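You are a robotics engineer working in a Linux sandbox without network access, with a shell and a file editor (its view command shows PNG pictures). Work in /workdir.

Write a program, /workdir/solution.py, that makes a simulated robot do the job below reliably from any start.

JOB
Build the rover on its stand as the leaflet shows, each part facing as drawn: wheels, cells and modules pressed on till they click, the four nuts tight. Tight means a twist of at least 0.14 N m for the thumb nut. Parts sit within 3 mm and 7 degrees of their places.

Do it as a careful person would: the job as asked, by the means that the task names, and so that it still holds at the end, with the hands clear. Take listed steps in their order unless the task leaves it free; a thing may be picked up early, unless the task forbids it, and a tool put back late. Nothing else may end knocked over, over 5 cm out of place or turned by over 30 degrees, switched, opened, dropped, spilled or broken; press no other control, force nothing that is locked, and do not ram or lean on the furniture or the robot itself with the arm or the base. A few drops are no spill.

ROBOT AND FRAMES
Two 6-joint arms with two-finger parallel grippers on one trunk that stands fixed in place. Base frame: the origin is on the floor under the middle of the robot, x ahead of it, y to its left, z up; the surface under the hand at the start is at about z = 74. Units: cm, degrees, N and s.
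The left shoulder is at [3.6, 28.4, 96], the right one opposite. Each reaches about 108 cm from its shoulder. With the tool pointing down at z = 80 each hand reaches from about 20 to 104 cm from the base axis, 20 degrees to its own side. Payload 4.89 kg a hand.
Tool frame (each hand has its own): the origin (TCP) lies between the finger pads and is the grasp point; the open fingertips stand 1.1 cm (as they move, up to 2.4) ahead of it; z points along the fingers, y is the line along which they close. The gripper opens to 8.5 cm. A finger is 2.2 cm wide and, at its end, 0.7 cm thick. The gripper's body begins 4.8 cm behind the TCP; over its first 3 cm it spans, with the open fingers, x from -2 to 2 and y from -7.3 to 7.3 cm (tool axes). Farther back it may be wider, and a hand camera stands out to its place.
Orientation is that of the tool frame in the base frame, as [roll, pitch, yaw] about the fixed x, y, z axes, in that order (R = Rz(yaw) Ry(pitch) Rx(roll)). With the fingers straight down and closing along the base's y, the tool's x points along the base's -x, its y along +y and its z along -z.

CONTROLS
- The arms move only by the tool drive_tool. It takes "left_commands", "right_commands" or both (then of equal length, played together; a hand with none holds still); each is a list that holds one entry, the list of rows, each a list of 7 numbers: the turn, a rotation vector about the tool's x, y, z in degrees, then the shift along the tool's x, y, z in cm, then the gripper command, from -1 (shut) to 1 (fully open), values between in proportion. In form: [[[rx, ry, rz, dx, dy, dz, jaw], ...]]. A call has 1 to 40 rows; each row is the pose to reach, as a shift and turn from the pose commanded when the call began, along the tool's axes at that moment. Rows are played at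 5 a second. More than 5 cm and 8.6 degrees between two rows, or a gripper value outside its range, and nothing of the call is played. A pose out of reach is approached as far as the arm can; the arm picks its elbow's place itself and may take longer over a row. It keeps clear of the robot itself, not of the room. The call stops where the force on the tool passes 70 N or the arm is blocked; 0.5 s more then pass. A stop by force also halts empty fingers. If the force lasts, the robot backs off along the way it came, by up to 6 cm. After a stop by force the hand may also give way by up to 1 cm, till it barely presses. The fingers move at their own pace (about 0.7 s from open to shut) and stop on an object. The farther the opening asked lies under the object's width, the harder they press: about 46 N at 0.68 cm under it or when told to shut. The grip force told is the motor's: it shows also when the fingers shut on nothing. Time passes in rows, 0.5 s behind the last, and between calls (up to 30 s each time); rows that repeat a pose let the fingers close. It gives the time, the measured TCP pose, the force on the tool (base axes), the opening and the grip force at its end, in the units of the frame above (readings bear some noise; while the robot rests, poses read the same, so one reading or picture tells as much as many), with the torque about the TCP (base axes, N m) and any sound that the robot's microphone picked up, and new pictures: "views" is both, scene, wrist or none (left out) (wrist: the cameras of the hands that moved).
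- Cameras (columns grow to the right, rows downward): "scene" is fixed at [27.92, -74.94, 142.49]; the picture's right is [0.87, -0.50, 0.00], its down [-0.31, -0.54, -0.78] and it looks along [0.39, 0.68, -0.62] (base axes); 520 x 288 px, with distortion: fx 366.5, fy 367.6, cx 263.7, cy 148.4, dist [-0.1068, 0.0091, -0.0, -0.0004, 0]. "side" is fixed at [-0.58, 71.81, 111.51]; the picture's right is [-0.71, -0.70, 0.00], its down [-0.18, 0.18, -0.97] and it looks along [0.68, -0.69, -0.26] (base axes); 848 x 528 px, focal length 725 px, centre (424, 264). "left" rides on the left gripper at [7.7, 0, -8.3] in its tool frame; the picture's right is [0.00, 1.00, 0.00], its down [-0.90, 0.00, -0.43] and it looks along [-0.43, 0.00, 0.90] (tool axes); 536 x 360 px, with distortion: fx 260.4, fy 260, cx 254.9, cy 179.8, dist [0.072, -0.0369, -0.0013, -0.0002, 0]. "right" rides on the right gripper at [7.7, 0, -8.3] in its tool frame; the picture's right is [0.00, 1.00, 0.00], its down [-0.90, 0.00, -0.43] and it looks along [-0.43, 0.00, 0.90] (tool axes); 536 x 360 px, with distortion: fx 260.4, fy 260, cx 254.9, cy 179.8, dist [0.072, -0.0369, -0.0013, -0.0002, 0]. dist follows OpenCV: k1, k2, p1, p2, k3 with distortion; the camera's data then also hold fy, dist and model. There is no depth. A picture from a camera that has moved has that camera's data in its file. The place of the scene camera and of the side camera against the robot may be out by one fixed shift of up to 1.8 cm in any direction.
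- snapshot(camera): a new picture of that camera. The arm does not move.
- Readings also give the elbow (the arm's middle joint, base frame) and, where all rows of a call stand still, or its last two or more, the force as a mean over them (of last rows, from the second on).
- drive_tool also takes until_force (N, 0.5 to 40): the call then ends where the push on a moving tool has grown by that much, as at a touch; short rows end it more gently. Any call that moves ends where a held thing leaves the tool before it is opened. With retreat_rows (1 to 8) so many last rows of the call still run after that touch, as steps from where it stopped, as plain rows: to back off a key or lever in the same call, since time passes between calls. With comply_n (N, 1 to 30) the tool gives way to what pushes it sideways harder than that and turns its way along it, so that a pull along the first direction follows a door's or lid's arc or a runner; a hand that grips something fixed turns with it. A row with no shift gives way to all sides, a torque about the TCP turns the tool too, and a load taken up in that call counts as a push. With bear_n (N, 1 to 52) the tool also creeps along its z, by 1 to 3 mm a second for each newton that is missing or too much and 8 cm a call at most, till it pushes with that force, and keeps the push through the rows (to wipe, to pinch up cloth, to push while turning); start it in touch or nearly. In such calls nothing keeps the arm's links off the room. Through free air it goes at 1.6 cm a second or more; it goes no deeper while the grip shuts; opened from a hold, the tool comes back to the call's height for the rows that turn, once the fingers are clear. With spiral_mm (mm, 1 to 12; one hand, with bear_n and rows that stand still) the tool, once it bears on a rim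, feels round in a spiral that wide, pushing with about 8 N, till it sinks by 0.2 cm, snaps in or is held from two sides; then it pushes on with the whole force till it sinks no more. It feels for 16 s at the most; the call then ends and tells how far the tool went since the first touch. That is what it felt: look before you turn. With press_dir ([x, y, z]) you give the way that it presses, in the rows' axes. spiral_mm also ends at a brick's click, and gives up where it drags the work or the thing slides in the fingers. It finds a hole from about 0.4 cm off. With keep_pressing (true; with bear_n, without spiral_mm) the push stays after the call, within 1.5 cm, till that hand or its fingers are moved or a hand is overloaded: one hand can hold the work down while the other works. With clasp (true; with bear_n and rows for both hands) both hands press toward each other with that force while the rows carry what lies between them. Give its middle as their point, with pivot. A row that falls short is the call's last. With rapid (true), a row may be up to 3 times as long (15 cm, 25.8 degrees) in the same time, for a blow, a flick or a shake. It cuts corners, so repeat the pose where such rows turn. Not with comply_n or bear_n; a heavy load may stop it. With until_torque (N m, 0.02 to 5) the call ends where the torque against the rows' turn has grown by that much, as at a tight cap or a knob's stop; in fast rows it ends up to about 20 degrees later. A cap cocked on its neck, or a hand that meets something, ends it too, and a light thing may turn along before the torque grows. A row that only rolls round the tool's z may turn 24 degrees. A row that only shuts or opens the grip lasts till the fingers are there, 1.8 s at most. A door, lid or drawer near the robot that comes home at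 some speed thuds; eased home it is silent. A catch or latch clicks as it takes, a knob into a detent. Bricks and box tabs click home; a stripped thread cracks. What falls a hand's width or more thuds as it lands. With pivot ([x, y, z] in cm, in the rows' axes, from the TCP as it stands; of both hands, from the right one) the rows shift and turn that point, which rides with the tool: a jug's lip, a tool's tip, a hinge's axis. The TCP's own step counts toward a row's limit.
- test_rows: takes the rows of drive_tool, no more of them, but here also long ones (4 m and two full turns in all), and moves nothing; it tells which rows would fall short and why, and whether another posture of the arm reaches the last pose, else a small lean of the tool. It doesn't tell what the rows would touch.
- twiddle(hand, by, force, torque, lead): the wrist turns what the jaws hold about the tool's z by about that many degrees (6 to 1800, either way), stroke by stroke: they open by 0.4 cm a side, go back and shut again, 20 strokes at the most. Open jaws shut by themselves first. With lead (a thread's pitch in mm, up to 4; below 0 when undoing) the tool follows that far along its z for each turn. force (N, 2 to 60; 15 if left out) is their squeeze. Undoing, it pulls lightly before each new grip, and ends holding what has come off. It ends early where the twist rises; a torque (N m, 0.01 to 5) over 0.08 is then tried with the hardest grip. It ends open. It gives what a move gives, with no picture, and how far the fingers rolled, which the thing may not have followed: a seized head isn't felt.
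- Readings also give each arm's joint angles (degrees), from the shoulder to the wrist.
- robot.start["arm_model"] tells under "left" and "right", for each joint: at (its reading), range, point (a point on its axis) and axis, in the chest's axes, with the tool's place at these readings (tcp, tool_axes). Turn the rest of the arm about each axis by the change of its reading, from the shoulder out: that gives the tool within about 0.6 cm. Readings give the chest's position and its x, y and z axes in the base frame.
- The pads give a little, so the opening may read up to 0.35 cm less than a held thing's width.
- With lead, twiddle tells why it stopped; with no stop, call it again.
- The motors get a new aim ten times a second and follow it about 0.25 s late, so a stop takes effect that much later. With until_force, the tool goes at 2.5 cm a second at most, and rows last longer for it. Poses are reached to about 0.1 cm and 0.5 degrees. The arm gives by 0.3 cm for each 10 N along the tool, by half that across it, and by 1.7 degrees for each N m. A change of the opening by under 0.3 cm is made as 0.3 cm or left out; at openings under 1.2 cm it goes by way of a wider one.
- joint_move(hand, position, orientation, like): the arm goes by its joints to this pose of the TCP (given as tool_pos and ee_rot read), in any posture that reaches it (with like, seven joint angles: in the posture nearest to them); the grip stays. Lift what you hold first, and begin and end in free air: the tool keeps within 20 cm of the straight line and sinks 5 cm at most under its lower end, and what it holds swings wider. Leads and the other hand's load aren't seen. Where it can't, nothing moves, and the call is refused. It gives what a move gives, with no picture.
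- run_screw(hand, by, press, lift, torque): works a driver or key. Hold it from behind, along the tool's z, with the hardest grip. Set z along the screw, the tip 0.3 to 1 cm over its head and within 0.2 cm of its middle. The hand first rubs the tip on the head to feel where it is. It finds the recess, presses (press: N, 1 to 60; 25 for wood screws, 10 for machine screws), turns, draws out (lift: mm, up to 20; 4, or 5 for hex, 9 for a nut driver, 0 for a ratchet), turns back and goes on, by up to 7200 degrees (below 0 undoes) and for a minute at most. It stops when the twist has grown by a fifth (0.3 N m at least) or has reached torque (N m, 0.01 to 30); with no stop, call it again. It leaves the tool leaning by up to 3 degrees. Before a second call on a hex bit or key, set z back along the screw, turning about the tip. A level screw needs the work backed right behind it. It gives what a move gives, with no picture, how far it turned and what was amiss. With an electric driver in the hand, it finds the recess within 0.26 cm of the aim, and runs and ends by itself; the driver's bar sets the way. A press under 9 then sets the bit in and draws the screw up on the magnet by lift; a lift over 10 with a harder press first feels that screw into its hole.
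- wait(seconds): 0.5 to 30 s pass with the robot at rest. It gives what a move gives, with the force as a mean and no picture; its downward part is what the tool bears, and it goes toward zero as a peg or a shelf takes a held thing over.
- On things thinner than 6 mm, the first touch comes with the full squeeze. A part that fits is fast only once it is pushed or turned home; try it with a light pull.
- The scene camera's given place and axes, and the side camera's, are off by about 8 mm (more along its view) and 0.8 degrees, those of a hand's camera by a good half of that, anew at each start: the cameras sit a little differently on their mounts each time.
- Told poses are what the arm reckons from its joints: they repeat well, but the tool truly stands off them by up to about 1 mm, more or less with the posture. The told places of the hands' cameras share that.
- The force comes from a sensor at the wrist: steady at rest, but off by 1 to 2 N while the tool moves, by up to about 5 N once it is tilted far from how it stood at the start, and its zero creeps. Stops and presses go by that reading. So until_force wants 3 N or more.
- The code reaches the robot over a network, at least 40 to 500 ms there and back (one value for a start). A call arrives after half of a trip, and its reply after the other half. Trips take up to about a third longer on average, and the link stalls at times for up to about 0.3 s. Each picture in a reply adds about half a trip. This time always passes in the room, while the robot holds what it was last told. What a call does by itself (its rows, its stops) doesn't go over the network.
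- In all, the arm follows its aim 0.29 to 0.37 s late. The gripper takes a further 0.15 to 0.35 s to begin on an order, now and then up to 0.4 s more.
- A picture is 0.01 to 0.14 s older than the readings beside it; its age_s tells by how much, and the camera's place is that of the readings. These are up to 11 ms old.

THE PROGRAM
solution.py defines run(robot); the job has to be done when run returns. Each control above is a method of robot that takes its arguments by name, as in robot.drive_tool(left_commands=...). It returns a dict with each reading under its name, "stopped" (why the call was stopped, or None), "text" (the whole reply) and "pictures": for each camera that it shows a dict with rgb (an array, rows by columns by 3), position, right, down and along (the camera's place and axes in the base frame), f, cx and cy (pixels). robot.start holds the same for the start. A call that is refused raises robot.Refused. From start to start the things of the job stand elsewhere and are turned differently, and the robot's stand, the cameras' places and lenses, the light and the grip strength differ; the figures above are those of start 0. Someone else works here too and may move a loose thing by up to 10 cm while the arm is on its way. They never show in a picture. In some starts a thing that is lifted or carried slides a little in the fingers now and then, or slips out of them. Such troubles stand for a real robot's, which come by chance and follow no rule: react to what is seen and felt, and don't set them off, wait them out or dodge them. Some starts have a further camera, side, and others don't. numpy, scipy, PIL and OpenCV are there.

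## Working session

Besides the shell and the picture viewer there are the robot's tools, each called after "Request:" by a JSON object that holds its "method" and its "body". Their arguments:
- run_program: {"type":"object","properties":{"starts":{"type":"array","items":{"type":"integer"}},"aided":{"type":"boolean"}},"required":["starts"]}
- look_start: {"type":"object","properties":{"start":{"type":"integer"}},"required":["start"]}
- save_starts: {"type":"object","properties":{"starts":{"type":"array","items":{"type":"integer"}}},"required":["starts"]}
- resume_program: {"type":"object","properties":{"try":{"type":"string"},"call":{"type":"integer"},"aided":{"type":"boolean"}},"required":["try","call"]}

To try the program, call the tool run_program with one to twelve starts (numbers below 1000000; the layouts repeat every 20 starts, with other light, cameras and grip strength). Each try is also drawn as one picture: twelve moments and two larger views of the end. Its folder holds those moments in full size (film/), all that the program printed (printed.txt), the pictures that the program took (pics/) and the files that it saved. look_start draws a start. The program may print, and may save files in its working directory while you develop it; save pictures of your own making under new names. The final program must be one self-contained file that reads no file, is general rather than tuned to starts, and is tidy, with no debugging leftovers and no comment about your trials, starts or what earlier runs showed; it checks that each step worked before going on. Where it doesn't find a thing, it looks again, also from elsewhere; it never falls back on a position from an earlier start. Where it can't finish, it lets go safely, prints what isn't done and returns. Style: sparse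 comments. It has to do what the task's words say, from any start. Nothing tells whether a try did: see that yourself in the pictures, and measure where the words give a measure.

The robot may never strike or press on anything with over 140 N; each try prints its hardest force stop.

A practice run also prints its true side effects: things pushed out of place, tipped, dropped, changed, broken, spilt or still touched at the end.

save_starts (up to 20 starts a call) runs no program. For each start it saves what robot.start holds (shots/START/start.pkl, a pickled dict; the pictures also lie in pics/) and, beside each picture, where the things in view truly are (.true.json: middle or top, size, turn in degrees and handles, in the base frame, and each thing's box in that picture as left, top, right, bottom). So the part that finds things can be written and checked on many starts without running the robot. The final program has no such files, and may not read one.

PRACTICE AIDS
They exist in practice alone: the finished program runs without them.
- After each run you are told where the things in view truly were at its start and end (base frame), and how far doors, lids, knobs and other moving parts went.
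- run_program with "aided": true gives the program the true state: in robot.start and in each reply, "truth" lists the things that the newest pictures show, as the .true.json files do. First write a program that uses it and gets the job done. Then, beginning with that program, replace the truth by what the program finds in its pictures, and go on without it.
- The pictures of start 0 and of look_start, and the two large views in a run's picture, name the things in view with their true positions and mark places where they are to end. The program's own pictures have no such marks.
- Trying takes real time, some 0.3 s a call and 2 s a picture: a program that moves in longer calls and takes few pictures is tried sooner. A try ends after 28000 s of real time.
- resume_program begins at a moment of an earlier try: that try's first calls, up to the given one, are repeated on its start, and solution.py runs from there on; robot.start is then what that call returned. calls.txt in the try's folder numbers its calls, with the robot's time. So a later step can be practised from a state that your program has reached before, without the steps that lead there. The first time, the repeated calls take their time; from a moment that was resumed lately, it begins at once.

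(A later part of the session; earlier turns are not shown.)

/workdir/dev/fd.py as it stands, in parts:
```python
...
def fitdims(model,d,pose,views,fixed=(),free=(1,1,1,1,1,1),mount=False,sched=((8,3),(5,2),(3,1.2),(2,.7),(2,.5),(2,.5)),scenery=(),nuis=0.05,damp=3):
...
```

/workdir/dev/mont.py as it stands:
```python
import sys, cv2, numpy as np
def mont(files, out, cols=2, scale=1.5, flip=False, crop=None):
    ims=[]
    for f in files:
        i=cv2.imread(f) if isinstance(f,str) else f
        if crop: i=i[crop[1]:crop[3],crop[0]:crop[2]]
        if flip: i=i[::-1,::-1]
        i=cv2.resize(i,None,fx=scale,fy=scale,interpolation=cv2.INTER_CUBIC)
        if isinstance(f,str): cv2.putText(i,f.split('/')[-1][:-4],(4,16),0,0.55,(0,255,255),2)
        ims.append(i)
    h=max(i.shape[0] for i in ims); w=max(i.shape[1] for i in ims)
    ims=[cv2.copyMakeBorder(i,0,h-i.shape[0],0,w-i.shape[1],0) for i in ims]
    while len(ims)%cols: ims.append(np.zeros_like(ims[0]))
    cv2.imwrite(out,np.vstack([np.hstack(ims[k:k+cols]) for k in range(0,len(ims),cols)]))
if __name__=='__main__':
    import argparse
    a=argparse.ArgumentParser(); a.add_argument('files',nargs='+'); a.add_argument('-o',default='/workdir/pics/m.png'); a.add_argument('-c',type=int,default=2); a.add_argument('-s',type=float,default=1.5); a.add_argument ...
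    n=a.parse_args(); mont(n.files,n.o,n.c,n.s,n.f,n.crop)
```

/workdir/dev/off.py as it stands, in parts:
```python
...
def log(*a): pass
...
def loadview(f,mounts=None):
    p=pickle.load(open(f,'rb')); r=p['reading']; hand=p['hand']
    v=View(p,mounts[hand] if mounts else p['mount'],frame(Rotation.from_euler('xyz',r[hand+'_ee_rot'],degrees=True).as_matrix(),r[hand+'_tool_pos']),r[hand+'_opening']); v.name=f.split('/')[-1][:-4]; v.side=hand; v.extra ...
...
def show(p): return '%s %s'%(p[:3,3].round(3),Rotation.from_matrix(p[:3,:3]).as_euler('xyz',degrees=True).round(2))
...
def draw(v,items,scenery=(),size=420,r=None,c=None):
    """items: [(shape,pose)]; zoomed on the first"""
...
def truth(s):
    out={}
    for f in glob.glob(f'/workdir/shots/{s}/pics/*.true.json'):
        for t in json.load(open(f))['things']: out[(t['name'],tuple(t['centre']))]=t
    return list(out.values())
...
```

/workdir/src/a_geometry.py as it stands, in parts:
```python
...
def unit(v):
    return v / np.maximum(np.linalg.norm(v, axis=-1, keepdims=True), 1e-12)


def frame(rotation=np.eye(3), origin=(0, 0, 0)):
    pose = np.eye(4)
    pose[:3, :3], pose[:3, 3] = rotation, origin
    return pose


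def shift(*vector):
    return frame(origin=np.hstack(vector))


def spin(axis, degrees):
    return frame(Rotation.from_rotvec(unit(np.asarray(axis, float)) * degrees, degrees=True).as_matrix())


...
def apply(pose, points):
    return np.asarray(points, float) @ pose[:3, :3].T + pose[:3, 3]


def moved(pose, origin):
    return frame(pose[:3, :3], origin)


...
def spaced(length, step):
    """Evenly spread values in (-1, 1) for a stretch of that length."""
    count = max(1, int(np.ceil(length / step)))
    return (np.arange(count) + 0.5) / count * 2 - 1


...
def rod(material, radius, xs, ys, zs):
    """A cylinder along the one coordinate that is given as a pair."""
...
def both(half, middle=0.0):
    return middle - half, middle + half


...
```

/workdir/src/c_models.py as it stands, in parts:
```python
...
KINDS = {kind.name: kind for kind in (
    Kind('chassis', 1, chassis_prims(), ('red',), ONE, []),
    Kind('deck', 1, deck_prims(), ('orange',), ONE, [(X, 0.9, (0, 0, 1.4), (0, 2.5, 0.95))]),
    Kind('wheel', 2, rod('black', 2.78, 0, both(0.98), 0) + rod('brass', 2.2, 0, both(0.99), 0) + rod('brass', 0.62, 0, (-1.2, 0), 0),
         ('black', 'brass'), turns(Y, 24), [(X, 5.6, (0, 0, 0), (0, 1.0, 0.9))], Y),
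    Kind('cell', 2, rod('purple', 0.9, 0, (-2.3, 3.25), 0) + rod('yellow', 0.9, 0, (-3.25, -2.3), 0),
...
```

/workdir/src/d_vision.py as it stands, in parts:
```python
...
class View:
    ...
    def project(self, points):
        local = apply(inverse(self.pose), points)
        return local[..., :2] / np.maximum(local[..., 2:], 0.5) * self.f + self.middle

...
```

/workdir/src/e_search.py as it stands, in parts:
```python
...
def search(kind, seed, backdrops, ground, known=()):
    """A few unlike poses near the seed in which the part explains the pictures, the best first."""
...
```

View /workdir/pics/m1.png

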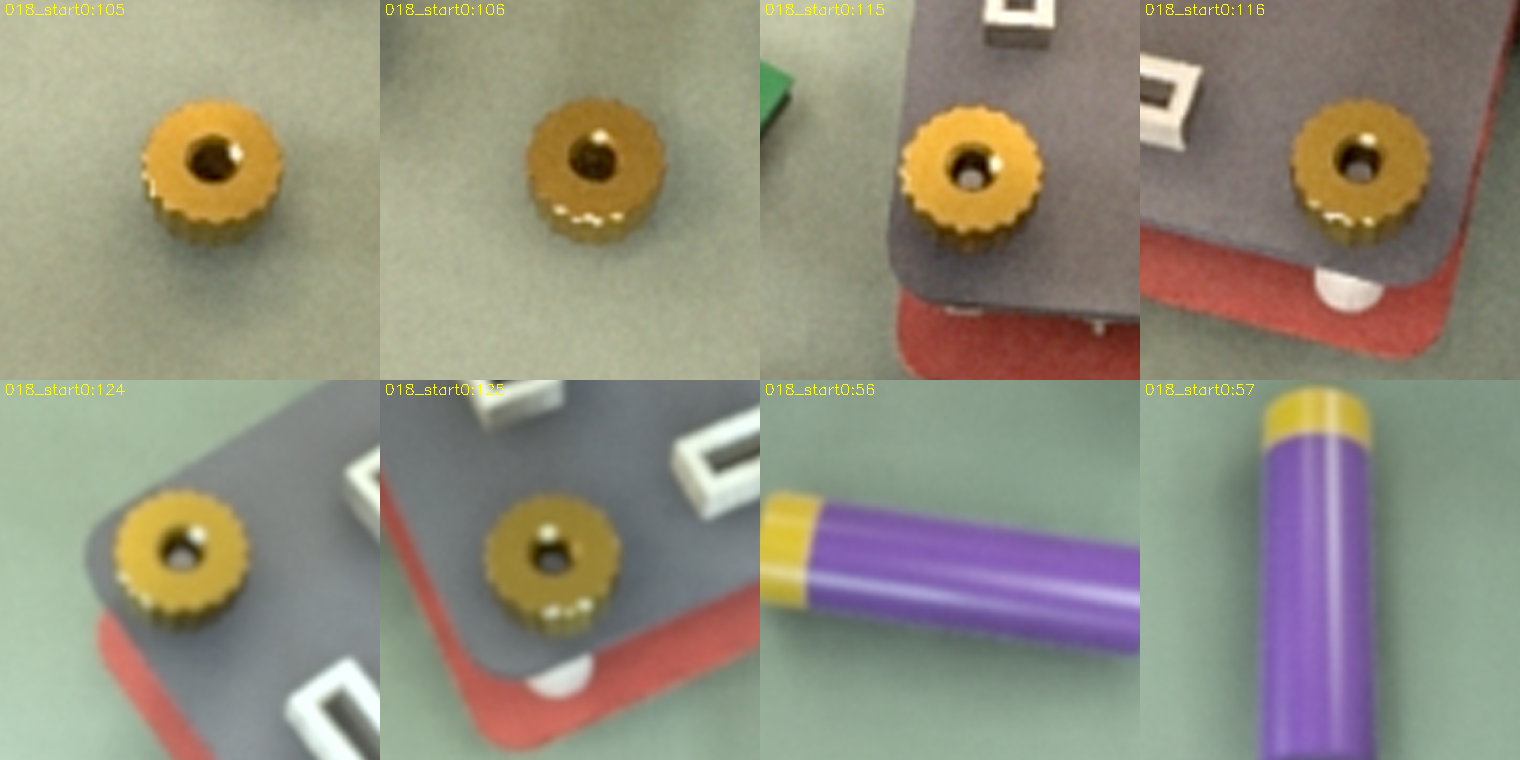

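View /workdir/pics/m.png

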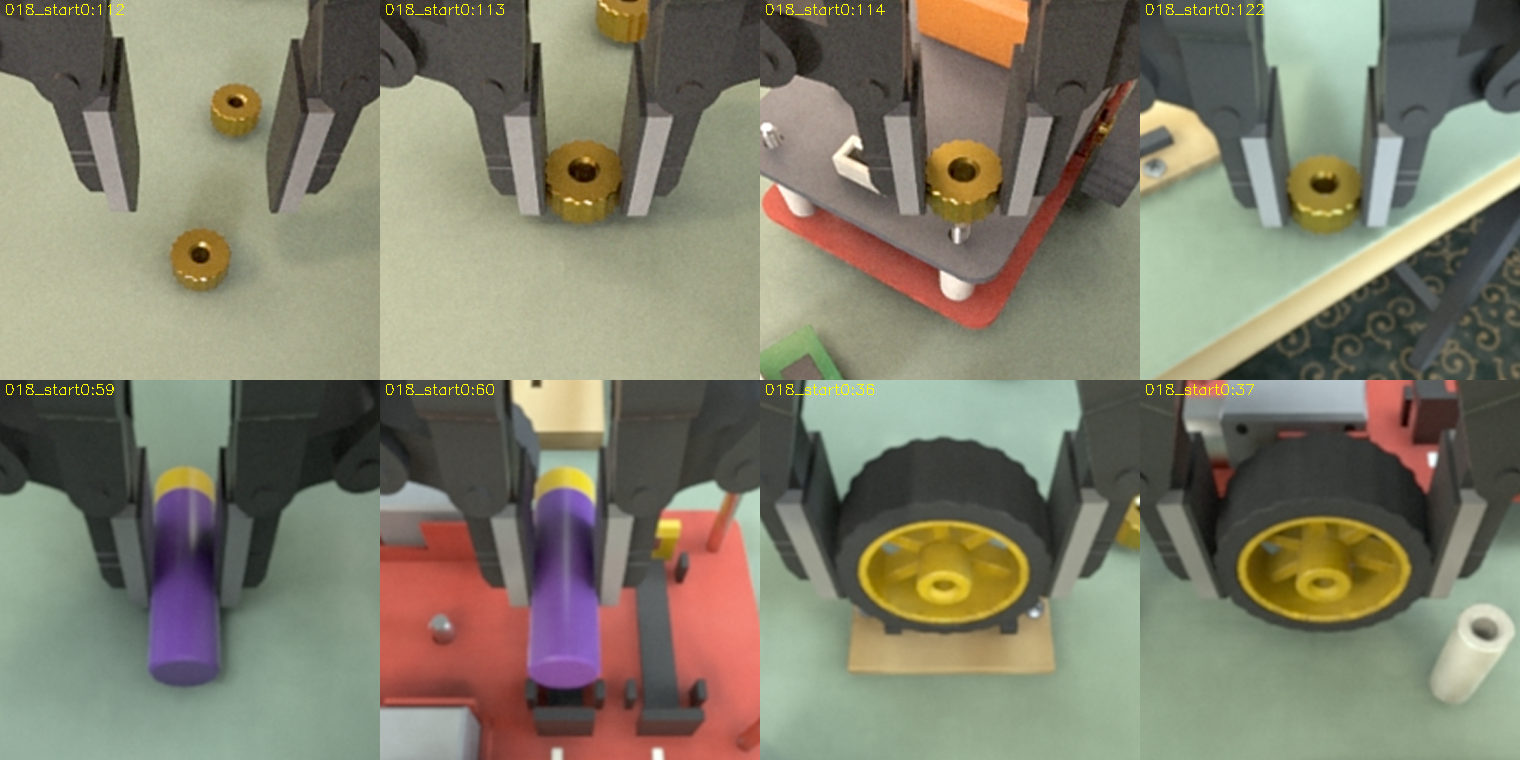

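```bash
cd /workdir/dev; cat > t14.py <<'E'
from fd import *
import re,io,contextlib
def seqs(kind,pat='/workdir/runs/018_start*'):
    for d in sorted(glob.glob(pat)):
        looks=[]; cur=None
        for l in open(d+'/log.txt'):
            m=re.search(r'look \w+ (v\d+)',l)
            if m: looks.append(m.group(1))
            if 'inspected ' in l:
                cur=None
                if 'inspected '+kind in l:
                    g=re.findall(r'\[([^\]]*)\]',l); cur=frame(Rotation.from_euler('xyz',np.array(g[4].split(),float),degrees=True).as_matrix(),np.array(g[3].split(),float)); n=len(looks)
            if '] hold [' in l and cur is not None and len(looks)==n+2:
                yield d,cur,[loadview(f'{d}/{x}.pkl') for x in looks[-4:]]; cur=None
M={'nut':(lambda d: rod('brass',d.R,0,0,(d.c,d.H))+rod('brass',d.r,0,0,(0,d.c))+rod('black',d.b,0,0,(-0.01,d.H+0.01)),dict(R=1.08,c=.33,H=1.3,r=.7,b=.38)),
 'cell':(lambda d: rod('purple',d.R,0,(-d.y,d.L),0)+rod('yellow',d.R,0,(-d.L,-d.y),0),dict(R=.9,y=2.3,L=3.25)),
 'wheel':(lambda d: rod('black',d.R,0,both(d.w),0)+rod('brass',d.r,0,both(d.w+.01),0)+rod('brass',d.h,0,(-d.p,0),0)+rod('black',d.b,0,(-d.p-.01,0),0),dict(R=2.78,w=.98,r=2.2,h=.62,p=1.2,b=.27))}
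if __name__=='__main__':
  kind=sys.argv[1]; model,d0=M[kind]; out=[]
  for d,pose,views in seqs(kind):
    free=(1,1,1,1,1,1)
    if kind=='nut':
        if pose[2,2]<.99 or pose[2,3]>74.2: continue
        pose=shift(*pose[:2,3],74); free=(0,0,0,1,1,0)
    if kind=='wheel':
        if pose[2,3]<77: continue
        b=pose[1,3]>0 if '' else None
        best=None
        ys=[float(re.findall(r'start(\d+)',d)[0])]
        st=np.array(truth(int(ys[0]))[0]['centre']); wy=[t['centre'][1] for t in truth(int(ys[0])) if 'wheel' in t['name']]
        side=1 if pose[1,3]>min(wy)+5 or (pose[1,3]>15) else -1
        pose=moved(spin(Z,0 if side>0 else 180),pose[:3,3]); free=(1,0,1,1,1,1)
    if kind=='cell': free=(1,0,1,1,1,1)
    with contextlib.redirect_stdout(io.StringIO()): dd,p,off,E=fitdims(model,d0,pose,views,free=free,nuis=0.03,sched=((5,2),(3,1.2),(2,.7),(2,.5)))
    print(d[-6:],show(p),' '.join('%s=%.3f'%kv for kv in dd.items())); out.append(list(dd.values()))
  print(np.median(out,0))
E
export OMP_NUM_THREADS=1; python3 t14.py nut; python3 t14.py cell; python3 t14.py wheel; python3 -c "
from off import *
for t in truth(0): print(t)" | cut -c1-200 | grep -E "nut|cell|wheel" | head -8
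```

```text
start0 [ 53.342 -28.917  74.   ] [-0. -0. -0.] R=1.065 c=0.341 H=1.245 r=0.700 b=0.357
start0 [ 49.281 -18.927  74.   ] [-0. -0.  0.] R=1.059 c=0.476 H=1.285 r=0.700 b=0.314
start0 [ 60.816 -30.438  74.   ] [-0. -0. -0.] R=1.069 c=0.360 H=1.234 r=0.700 b=0.350
start0 [55.646  1.88  74.   ] [-0. -0.  0.] R=1.058 c=0.455 H=1.332 r=0.700 b=0.349
start0 [55.628  1.907 74.   ] [-0. -0. -0.] R=1.062 c=0.456 H=1.263 r=0.700 b=0.312
start0 [79.971 31.62  74.   ] [ 0. -0. -0.] R=1.040 c=0.384 H=1.342 r=0.700 b=0.378
start1 [44.798 -0.475 74.   ] [-0. -0.  0.] R=1.047 c=0.380 H=1.250 r=0.700 b=0.365
start1 [44.801 -0.482 74.   ] [-0. -0. -0.] R=1.046 c=0.352 H=1.244 r=0.700 b=0.383
start1 [47.521 -9.443 74.   ] [-0. -0.  0.] R=1.050 c=0.375 H=1.252 r=0.700 b=0.355
start1 [48.936  8.529 74.   ] [-0. -0.  0.] R=1.046 c=0.389 H=1.296 r=0.700 b=0.373
start1 [47.519 -9.408 74.   ] [-0. -0.  0.] R=1.054 c=0.389 H=1.238 r=0.700 b=0.352
start1 [49.016  8.557 74.   ] [-0. -0. -0.] R=1.047 c=0.354 H=1.274 r=0.700 b=0.378
start1 [47.513 -9.406 74.   ] [-0. -0. -0.] R=1.057 c=0.399 H=1.217 r=0.700 b=0.338
start1 [49.042  8.54  74.   ] [-0. -0. -0.] R=1.049 c=0.384 H=1.260 r=0.700 b=0.366
start1 [47.565 -9.449 74.   ] [-0. -0.  0.] R=1.053 c=0.343 H=1.209 r=0.700 b=0.373
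start1 [48.919  8.61  74.   ] [-0. -0. -0.] R=1.043 c=0.362 H=1.298 r=0.700 b=0.376
start1 [47.478 -9.45  74.   ] [-0. -0.  0.] R=1.060 c=0.412 H=1.216 r=0.700 b=0.332
start1 [49.02   8.493 74.   ] [-0. -0. -0.] R=1.041 c=0.336 H=1.281 r=0.700 b=0.377
start1 [47.375 -9.338 74.   ] [-0. -0. -0.] R=1.055 c=0.421 H=1.251 r=0.700 b=0.341
start1 [48.979  8.582 74.   ] [ 0. -0. -0.] R=1.046 c=0.364 H=1.279 r=0.700 b=0.371
start1 [47.512 -9.433 74.   ] [-0. -0. -0.] R=1.057 c=0.393 H=1.217 r=0.700 b=0.348
start1 [48.942  8.573 74.   ] [-0. -0.  0.] R=1.050 c=0.332 H=1.237 r=0.700 b=0.371
start1 [47.503 -9.449 74.   ] [-0. -0. -0.] R=1.058 c=0.387 H=1.232 r=0.700 b=0.364
start1 [49.035  8.566 74.   ] [-0. -0. -0.] R=1.050 c=0.401 H=1.278 r=0.700 b=0.361
start1 [47.519 -9.468 74.   ] [-0. -0.  0.] R=1.050 c=0.423 H=1.263 r=0.700 b=0.337
start1 [48.992  8.578 74.   ] [-0. -0. -0.] R=1.052 c=0.350 H=1.247 r=0.700 b=0.368
start1 [47.517 -9.441 74.   ] [-0. -0. -0.] R=1.054 c=0.412 H=1.233 r=0.700 b=0.318
start1 [48.989  8.551 74.   ] [-0. -0. -0.] R=1.052 c=0.361 H=1.246 r=0.700 b=0.368
start1 [47.44  -9.411 74.   ] [-0. -0. -0.] R=1.053 c=0.416 H=1.243 r=0.700 b=0.339
start1 [48.959  8.538 74.   ] [-0. -0. -0.] R=1.052 c=0.362 H=1.207 r=0.700 b=0.338
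start1 [47.479 -9.426 74.   ] [-0. -0. -0.] R=1.050 c=0.326 H=1.259 r=0.700 b=0.379
start1 [48.98   8.548 74.   ] [-0. -0. -0.] R=1.045 c=0.333 H=1.274 r=0.700 b=0.374
start1 [47.466 -9.409 74.   ] [-0. -0. -0.] R=1.051 c=0.377 H=1.223 r=0.700 b=0.361
start1 [48.972  8.491 74.   ] [-0. -0. -0.] R=1.051 c=0.422 H=1.270 r=0.700 b=0.332
start1 [47.57 -9.42 74.  ] [-0. -0. -0.] R=1.052 c=0.369 H=1.227 r=0.700 b=0.361
[1.052 0.38  1.25  0.7   0.361]
start0 [87.506 38.012 75.029] [   0.26   -0.01 -177.89] R=0.873 y=2.307 L=3.150
start0 [69.941 39.425 75.031] [ -0.19  -0.11 -32.06] R=0.874 y=2.259 L=3.154
start1 [71.257 39.79  74.925] [  0.27 -49.83  90.03] R=0.920 y=2.308 L=3.159
start1 [58.178 42.167 74.928] [  -0.03    0.01 -131.23] R=0.876 y=2.240 L=3.171
start5 [68.245  9.791 74.942] [  -0.51    0.12 -166.55] R=0.870 y=2.247 L=3.188
[0.874 2.259 3.159]
start0 [ 56.235 -15.524  77.178] [  -0.52   -0.   -179.99] R=2.789 w=0.921 r=2.188 h=0.650 p=1.078 b=0.254
start0 [56.205 31.526 77.302] [ 0.07  0.   -0.03] R=2.742 w=0.935 r=2.175 h=0.250 p=1.088 b=0.245
start1 [46.189 26.524 77.239] [ 0.27  0.   -0.08] R=2.767 w=0.947 r=2.173 h=0.269 p=1.108 b=0.257
start1 [ 46.279 -20.468  77.234] [  -0.51    0.   -179.84] R=2.774 w=0.928 r=2.177 h=0.523 p=1.292 b=0.182
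start2 [ 41.245 -25.393  77.396] [ -0.47  -0.   179.96] R=2.747 w=0.912 r=2.125 h=0.506 p=1.065 b=0.255
start2 [41.175 21.531 77.169] [ 0.02  0.   -0.17] R=2.781 w=0.941 r=2.173 h=0.276 p=1.095 b=0.272
start5 [41.135 31.526 77.204] [-0.11  0.   -0.03] R=2.771 w=0.943 r=2.166 h=0.557 p=1.099 b=0.248
start5 [41.122 31.529 77.142] [-0.01  0.   -0.09] R=2.782 w=0.942 r=2.175 h=0.612 p=1.102 b=0.250
start5 [41.101 31.507 77.168] [ 0.02  0.   -0.12] R=2.776 w=0.942 r=2.173 h=0.464 p=1.103 b=0.246
start5 [ 41.232 -15.38   77.335] [  -0.55    0.   -179.97] R=2.747 w=0.918 r=2.146 h=0.256 p=1.072 b=0.242
[2.772 0.938 2.173 0.485 1.097 0.249]
{'name': 'rover wheel', 'centre': [56.2, 31.4, 77.2], 'size': [5.6, 5.6, 2.2], 'yaw': 0.0, 'tilt': 90, 'foot_top_z': [74.2, 80.2], 'box': [314, 119, 336, 156]}
{'name': 'rover wheel', 'centre': [56.2, -15.4, 77.2], 'size': [5.6, 5.6, 2.2], 'yaw': 180.0, 'tilt': 90, 'foot_top_z': [74.2, 80.2], 'box': [3, 119, 48, 156]}
{'name': 'rover cell', 'centre': [69.9, 39.4, 74.9], 'size': [6.5, 1.8, 1.8], 'yaw': -122.0, 'tilt': 0, 'foot_top_z': [74.0, 75.8], 'box': [339, 192, 372, 216]}
{'name': 'rover cell', 'centre': [87.5, 38.0, 74.9], 'size': [6.5, 1.8, 1.8], 'yaw': 92.0, 'tilt': 0, 'foot_top_z': [74.0, 75.8], 'box': [320, 269, 353, 279]}
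{'name': 'thumb nut', 'centre': [49.3, -19.0, 74.6], 'size': [2.2, 2.2, 1.3], 'yaw': 22.0, 'tilt': 0, 'foot_top_z': [74.0, 75.3], 'box': [-11, 81, 9, 97]}
{'name': 'thumb nut', 'centre': [64.1, -22.8, 74.6], 'size': [2.2, 2.2, 1.3], 'yaw': -64.0, 'tilt': 0, 'foot_top_z': [74.0, 75.3], 'box': [4, 170, 21, 184]}
{'name': 'thumb nut', 'centre': [55.7, 1.8, 74.6], 'size': [2.2, 2.2, 1.3], 'yaw': -54.0, 'tilt': 0, 'foot_top_z': [74.0, 75.3], 'box': [137, 124, 152, 138]}
{'name': 'thumb nut', 'centre': [53.4, -29.0, 74.6], 'size': [2.2, 2.2, 1.3], 'yaw': -16.0, 'tilt': 0, 'foot_top_z': [74.0, 75.3]}
```

```bash
cd /workdir/dev; cat > t15.py <<'E'
from t14 import *
ims=[]
for d,pose,views in seqs('cell'):
    for v in views:
        sh=KINDS['cell'].shape
        c=v.project(apply(pose,(0,-3.0,0))); 
        s=300/2/28; M=np.array([[-s,0,150+s*c[0]],[0,-s,150+s*c[1]]]); ims.append(cv2.warpAffine(bgr(v),M,(300,300),flags=cv2.INTER_CUBIC))
mont(ims[:20],'/workdir/pics/m.png',5,1)
E
python3 t15.py; cd ..; grep -h "CHECK cell" runs/01[3-8]*/log.txt | cut -c1-150
```

```text
[174 38s] CHECK cell d[ 0.089 -0.028  0.172] r[ 2.07 -0.13  0.71] [-2.311 -0.028  3.812] [ 2.07 -0.14  0.71] 0.57 True
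[199 69s] CHECK cell d[ 0.072 -0.065  0.153] r[-1.99 -0.01 -0.1 ] [-5.528 -0.064  3.793] [-1.99 -0.01 -0.1 ] 0.52 True
[199 426s] CHECK cell d[-0.025  0.104  0.212] r[2.28 0.02 1.42] [0.24 2.68] 0.52 True
[223 474s] CHECK cell d[-0.016 -0.002  0.15 ] r[-3.09  0.17 -0.41] [0.15 3.12] 0.48 True
[316 579s] CHECK cell d[0.032 0.038 0.081] r[-0.8  -0.08 -0.53] [0.09 0.96] 0.59 True
[341 627s] CHECK cell d[0.006 0.021 0.037] r[-2.09 -0.07 -0.18] [0.04 2.09] 0.5 True
```

View /workdir/pics/m.png

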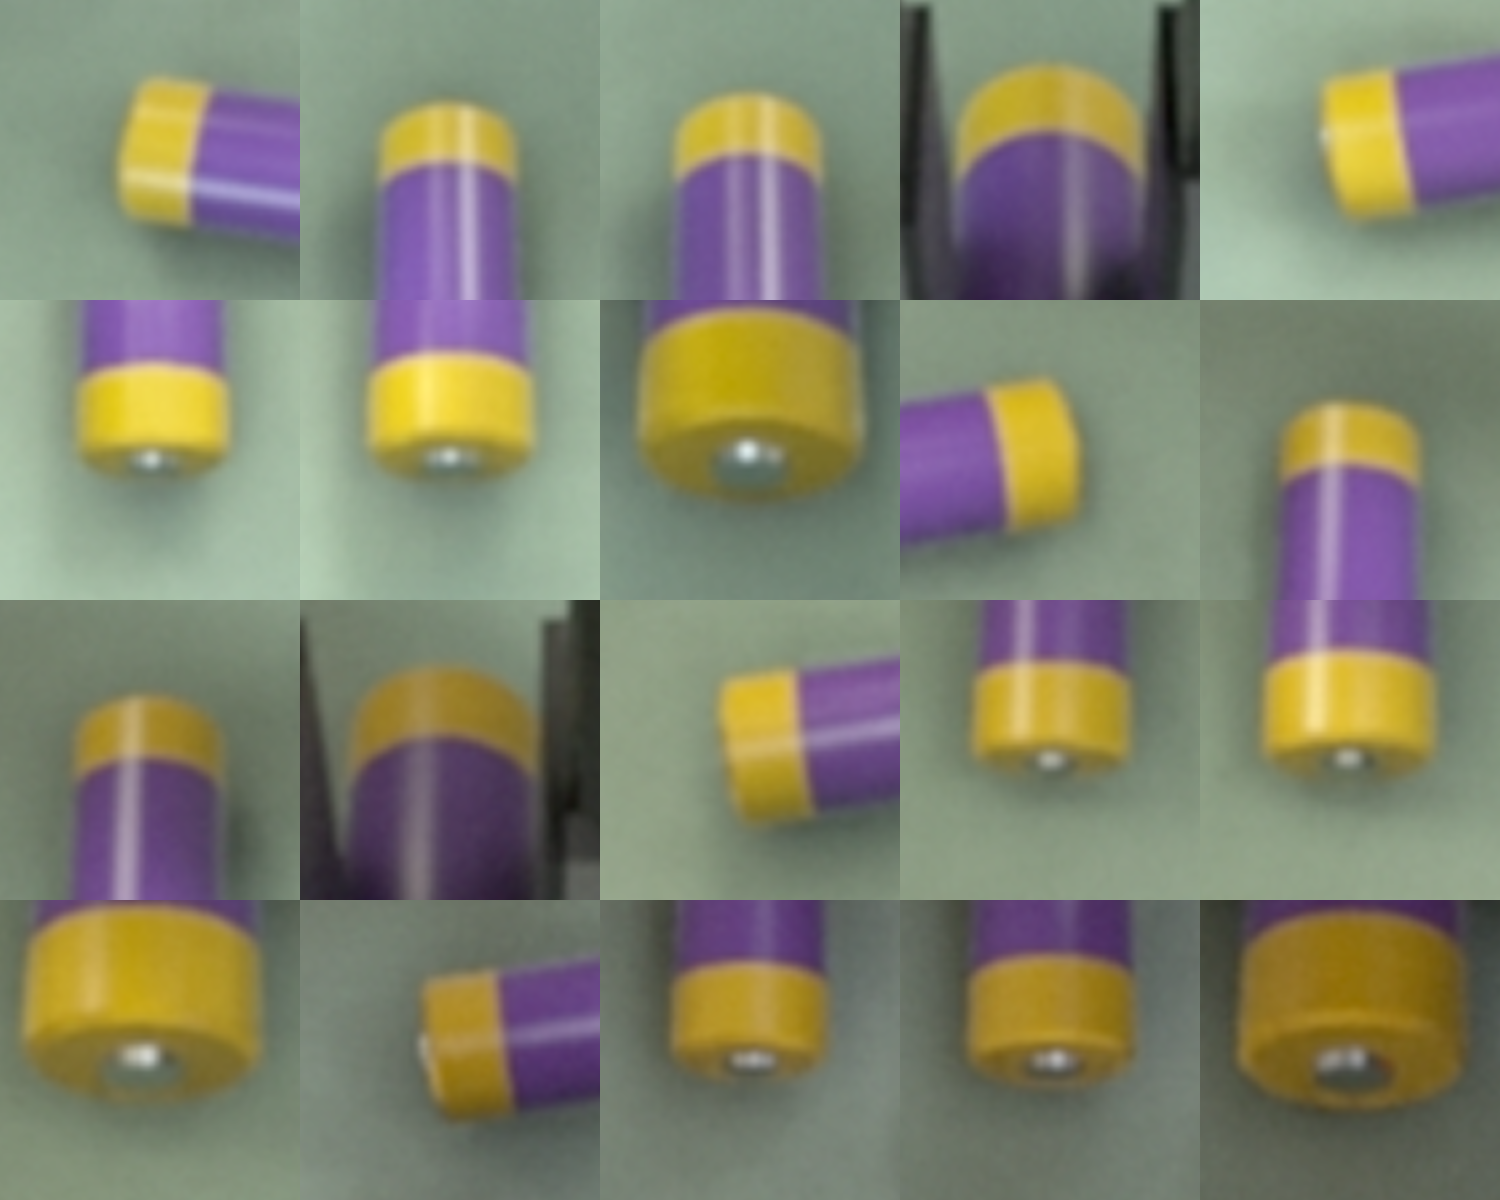

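```bash
cd /workdir/dev; cat > t16.py <<'E'
from t14 import *
def amp(pose,v,y,r):
    a=np.pi*spaced(72,1); P=apply(pose,np.c_[r*np.cos(a),y+0*a,r*np.sin(a)])
    val=cv2.remap(v.image,v.project(P).astype(np.float32)[None],None,cv2.INTER_LINEAR)[0]
    y=val[:,0]-val[:,2]
    return abs(np.mean(y*np.exp(6j*a)))/y.std()
ims=[]
for pat in ('018_start*','013*','014*'):
 for d,pose,views in seqs('wheel','/workdir/runs/'+pat):
    s=''
    for v in views:
        c=unit(v.pose[:3,3]-pose[:3,3])@pose[:3,1]
        if abs(c)>.5:
            s+=' | %s c%.2f near %.2f far %.2f'%(v.name,abs(c),amp(pose,v,np.sign(c)*.92,1.45),amp(pose,v,-np.sign(c)*.75,1.3))
            ims.append(draw(v,[(KINDS['wheel'].shape,pose)],size=190))
    print(d[-6:],s)
mont(ims[:32],'/workdir/pics/m.png',8,1)
E
python3 t16.py
```

```text
start0  | v036 c0.63 near 0.20 far 0.01
start0  | v041 c0.97 near 0.64 far 0.31 | v042 c0.94 near 0.61 far 0.06 | v043 c0.99 near 0.63 far 0.62 | v044 c0.99 near 0.60 far 0.53
start0  | v052 c0.64 near 0.13 far 0.02
start1  | v046 c0.64 near 0.09 far 0.05
start1  | v062 c0.60 near 0.11 far 0.03
start1 
start1  | v083 c0.92 near 0.55 far 0.10 | v084 c0.92 near 0.57 far 0.13 | v085 c0.66 near 0.40 far 0.04
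start2  | v046 c0.63 near 0.06 far 0.03
start2 
start2  | v060 c0.62 near 0.13 far 0.05
start5  | v041 c0.61 near 0.21 far 0.08
start5  | v057 c0.61 near 0.12 far 0.11
start5  | v073 c0.61 near 0.11 far 0.07
start5  | v083 c0.63 near 0.02 far 0.08
```

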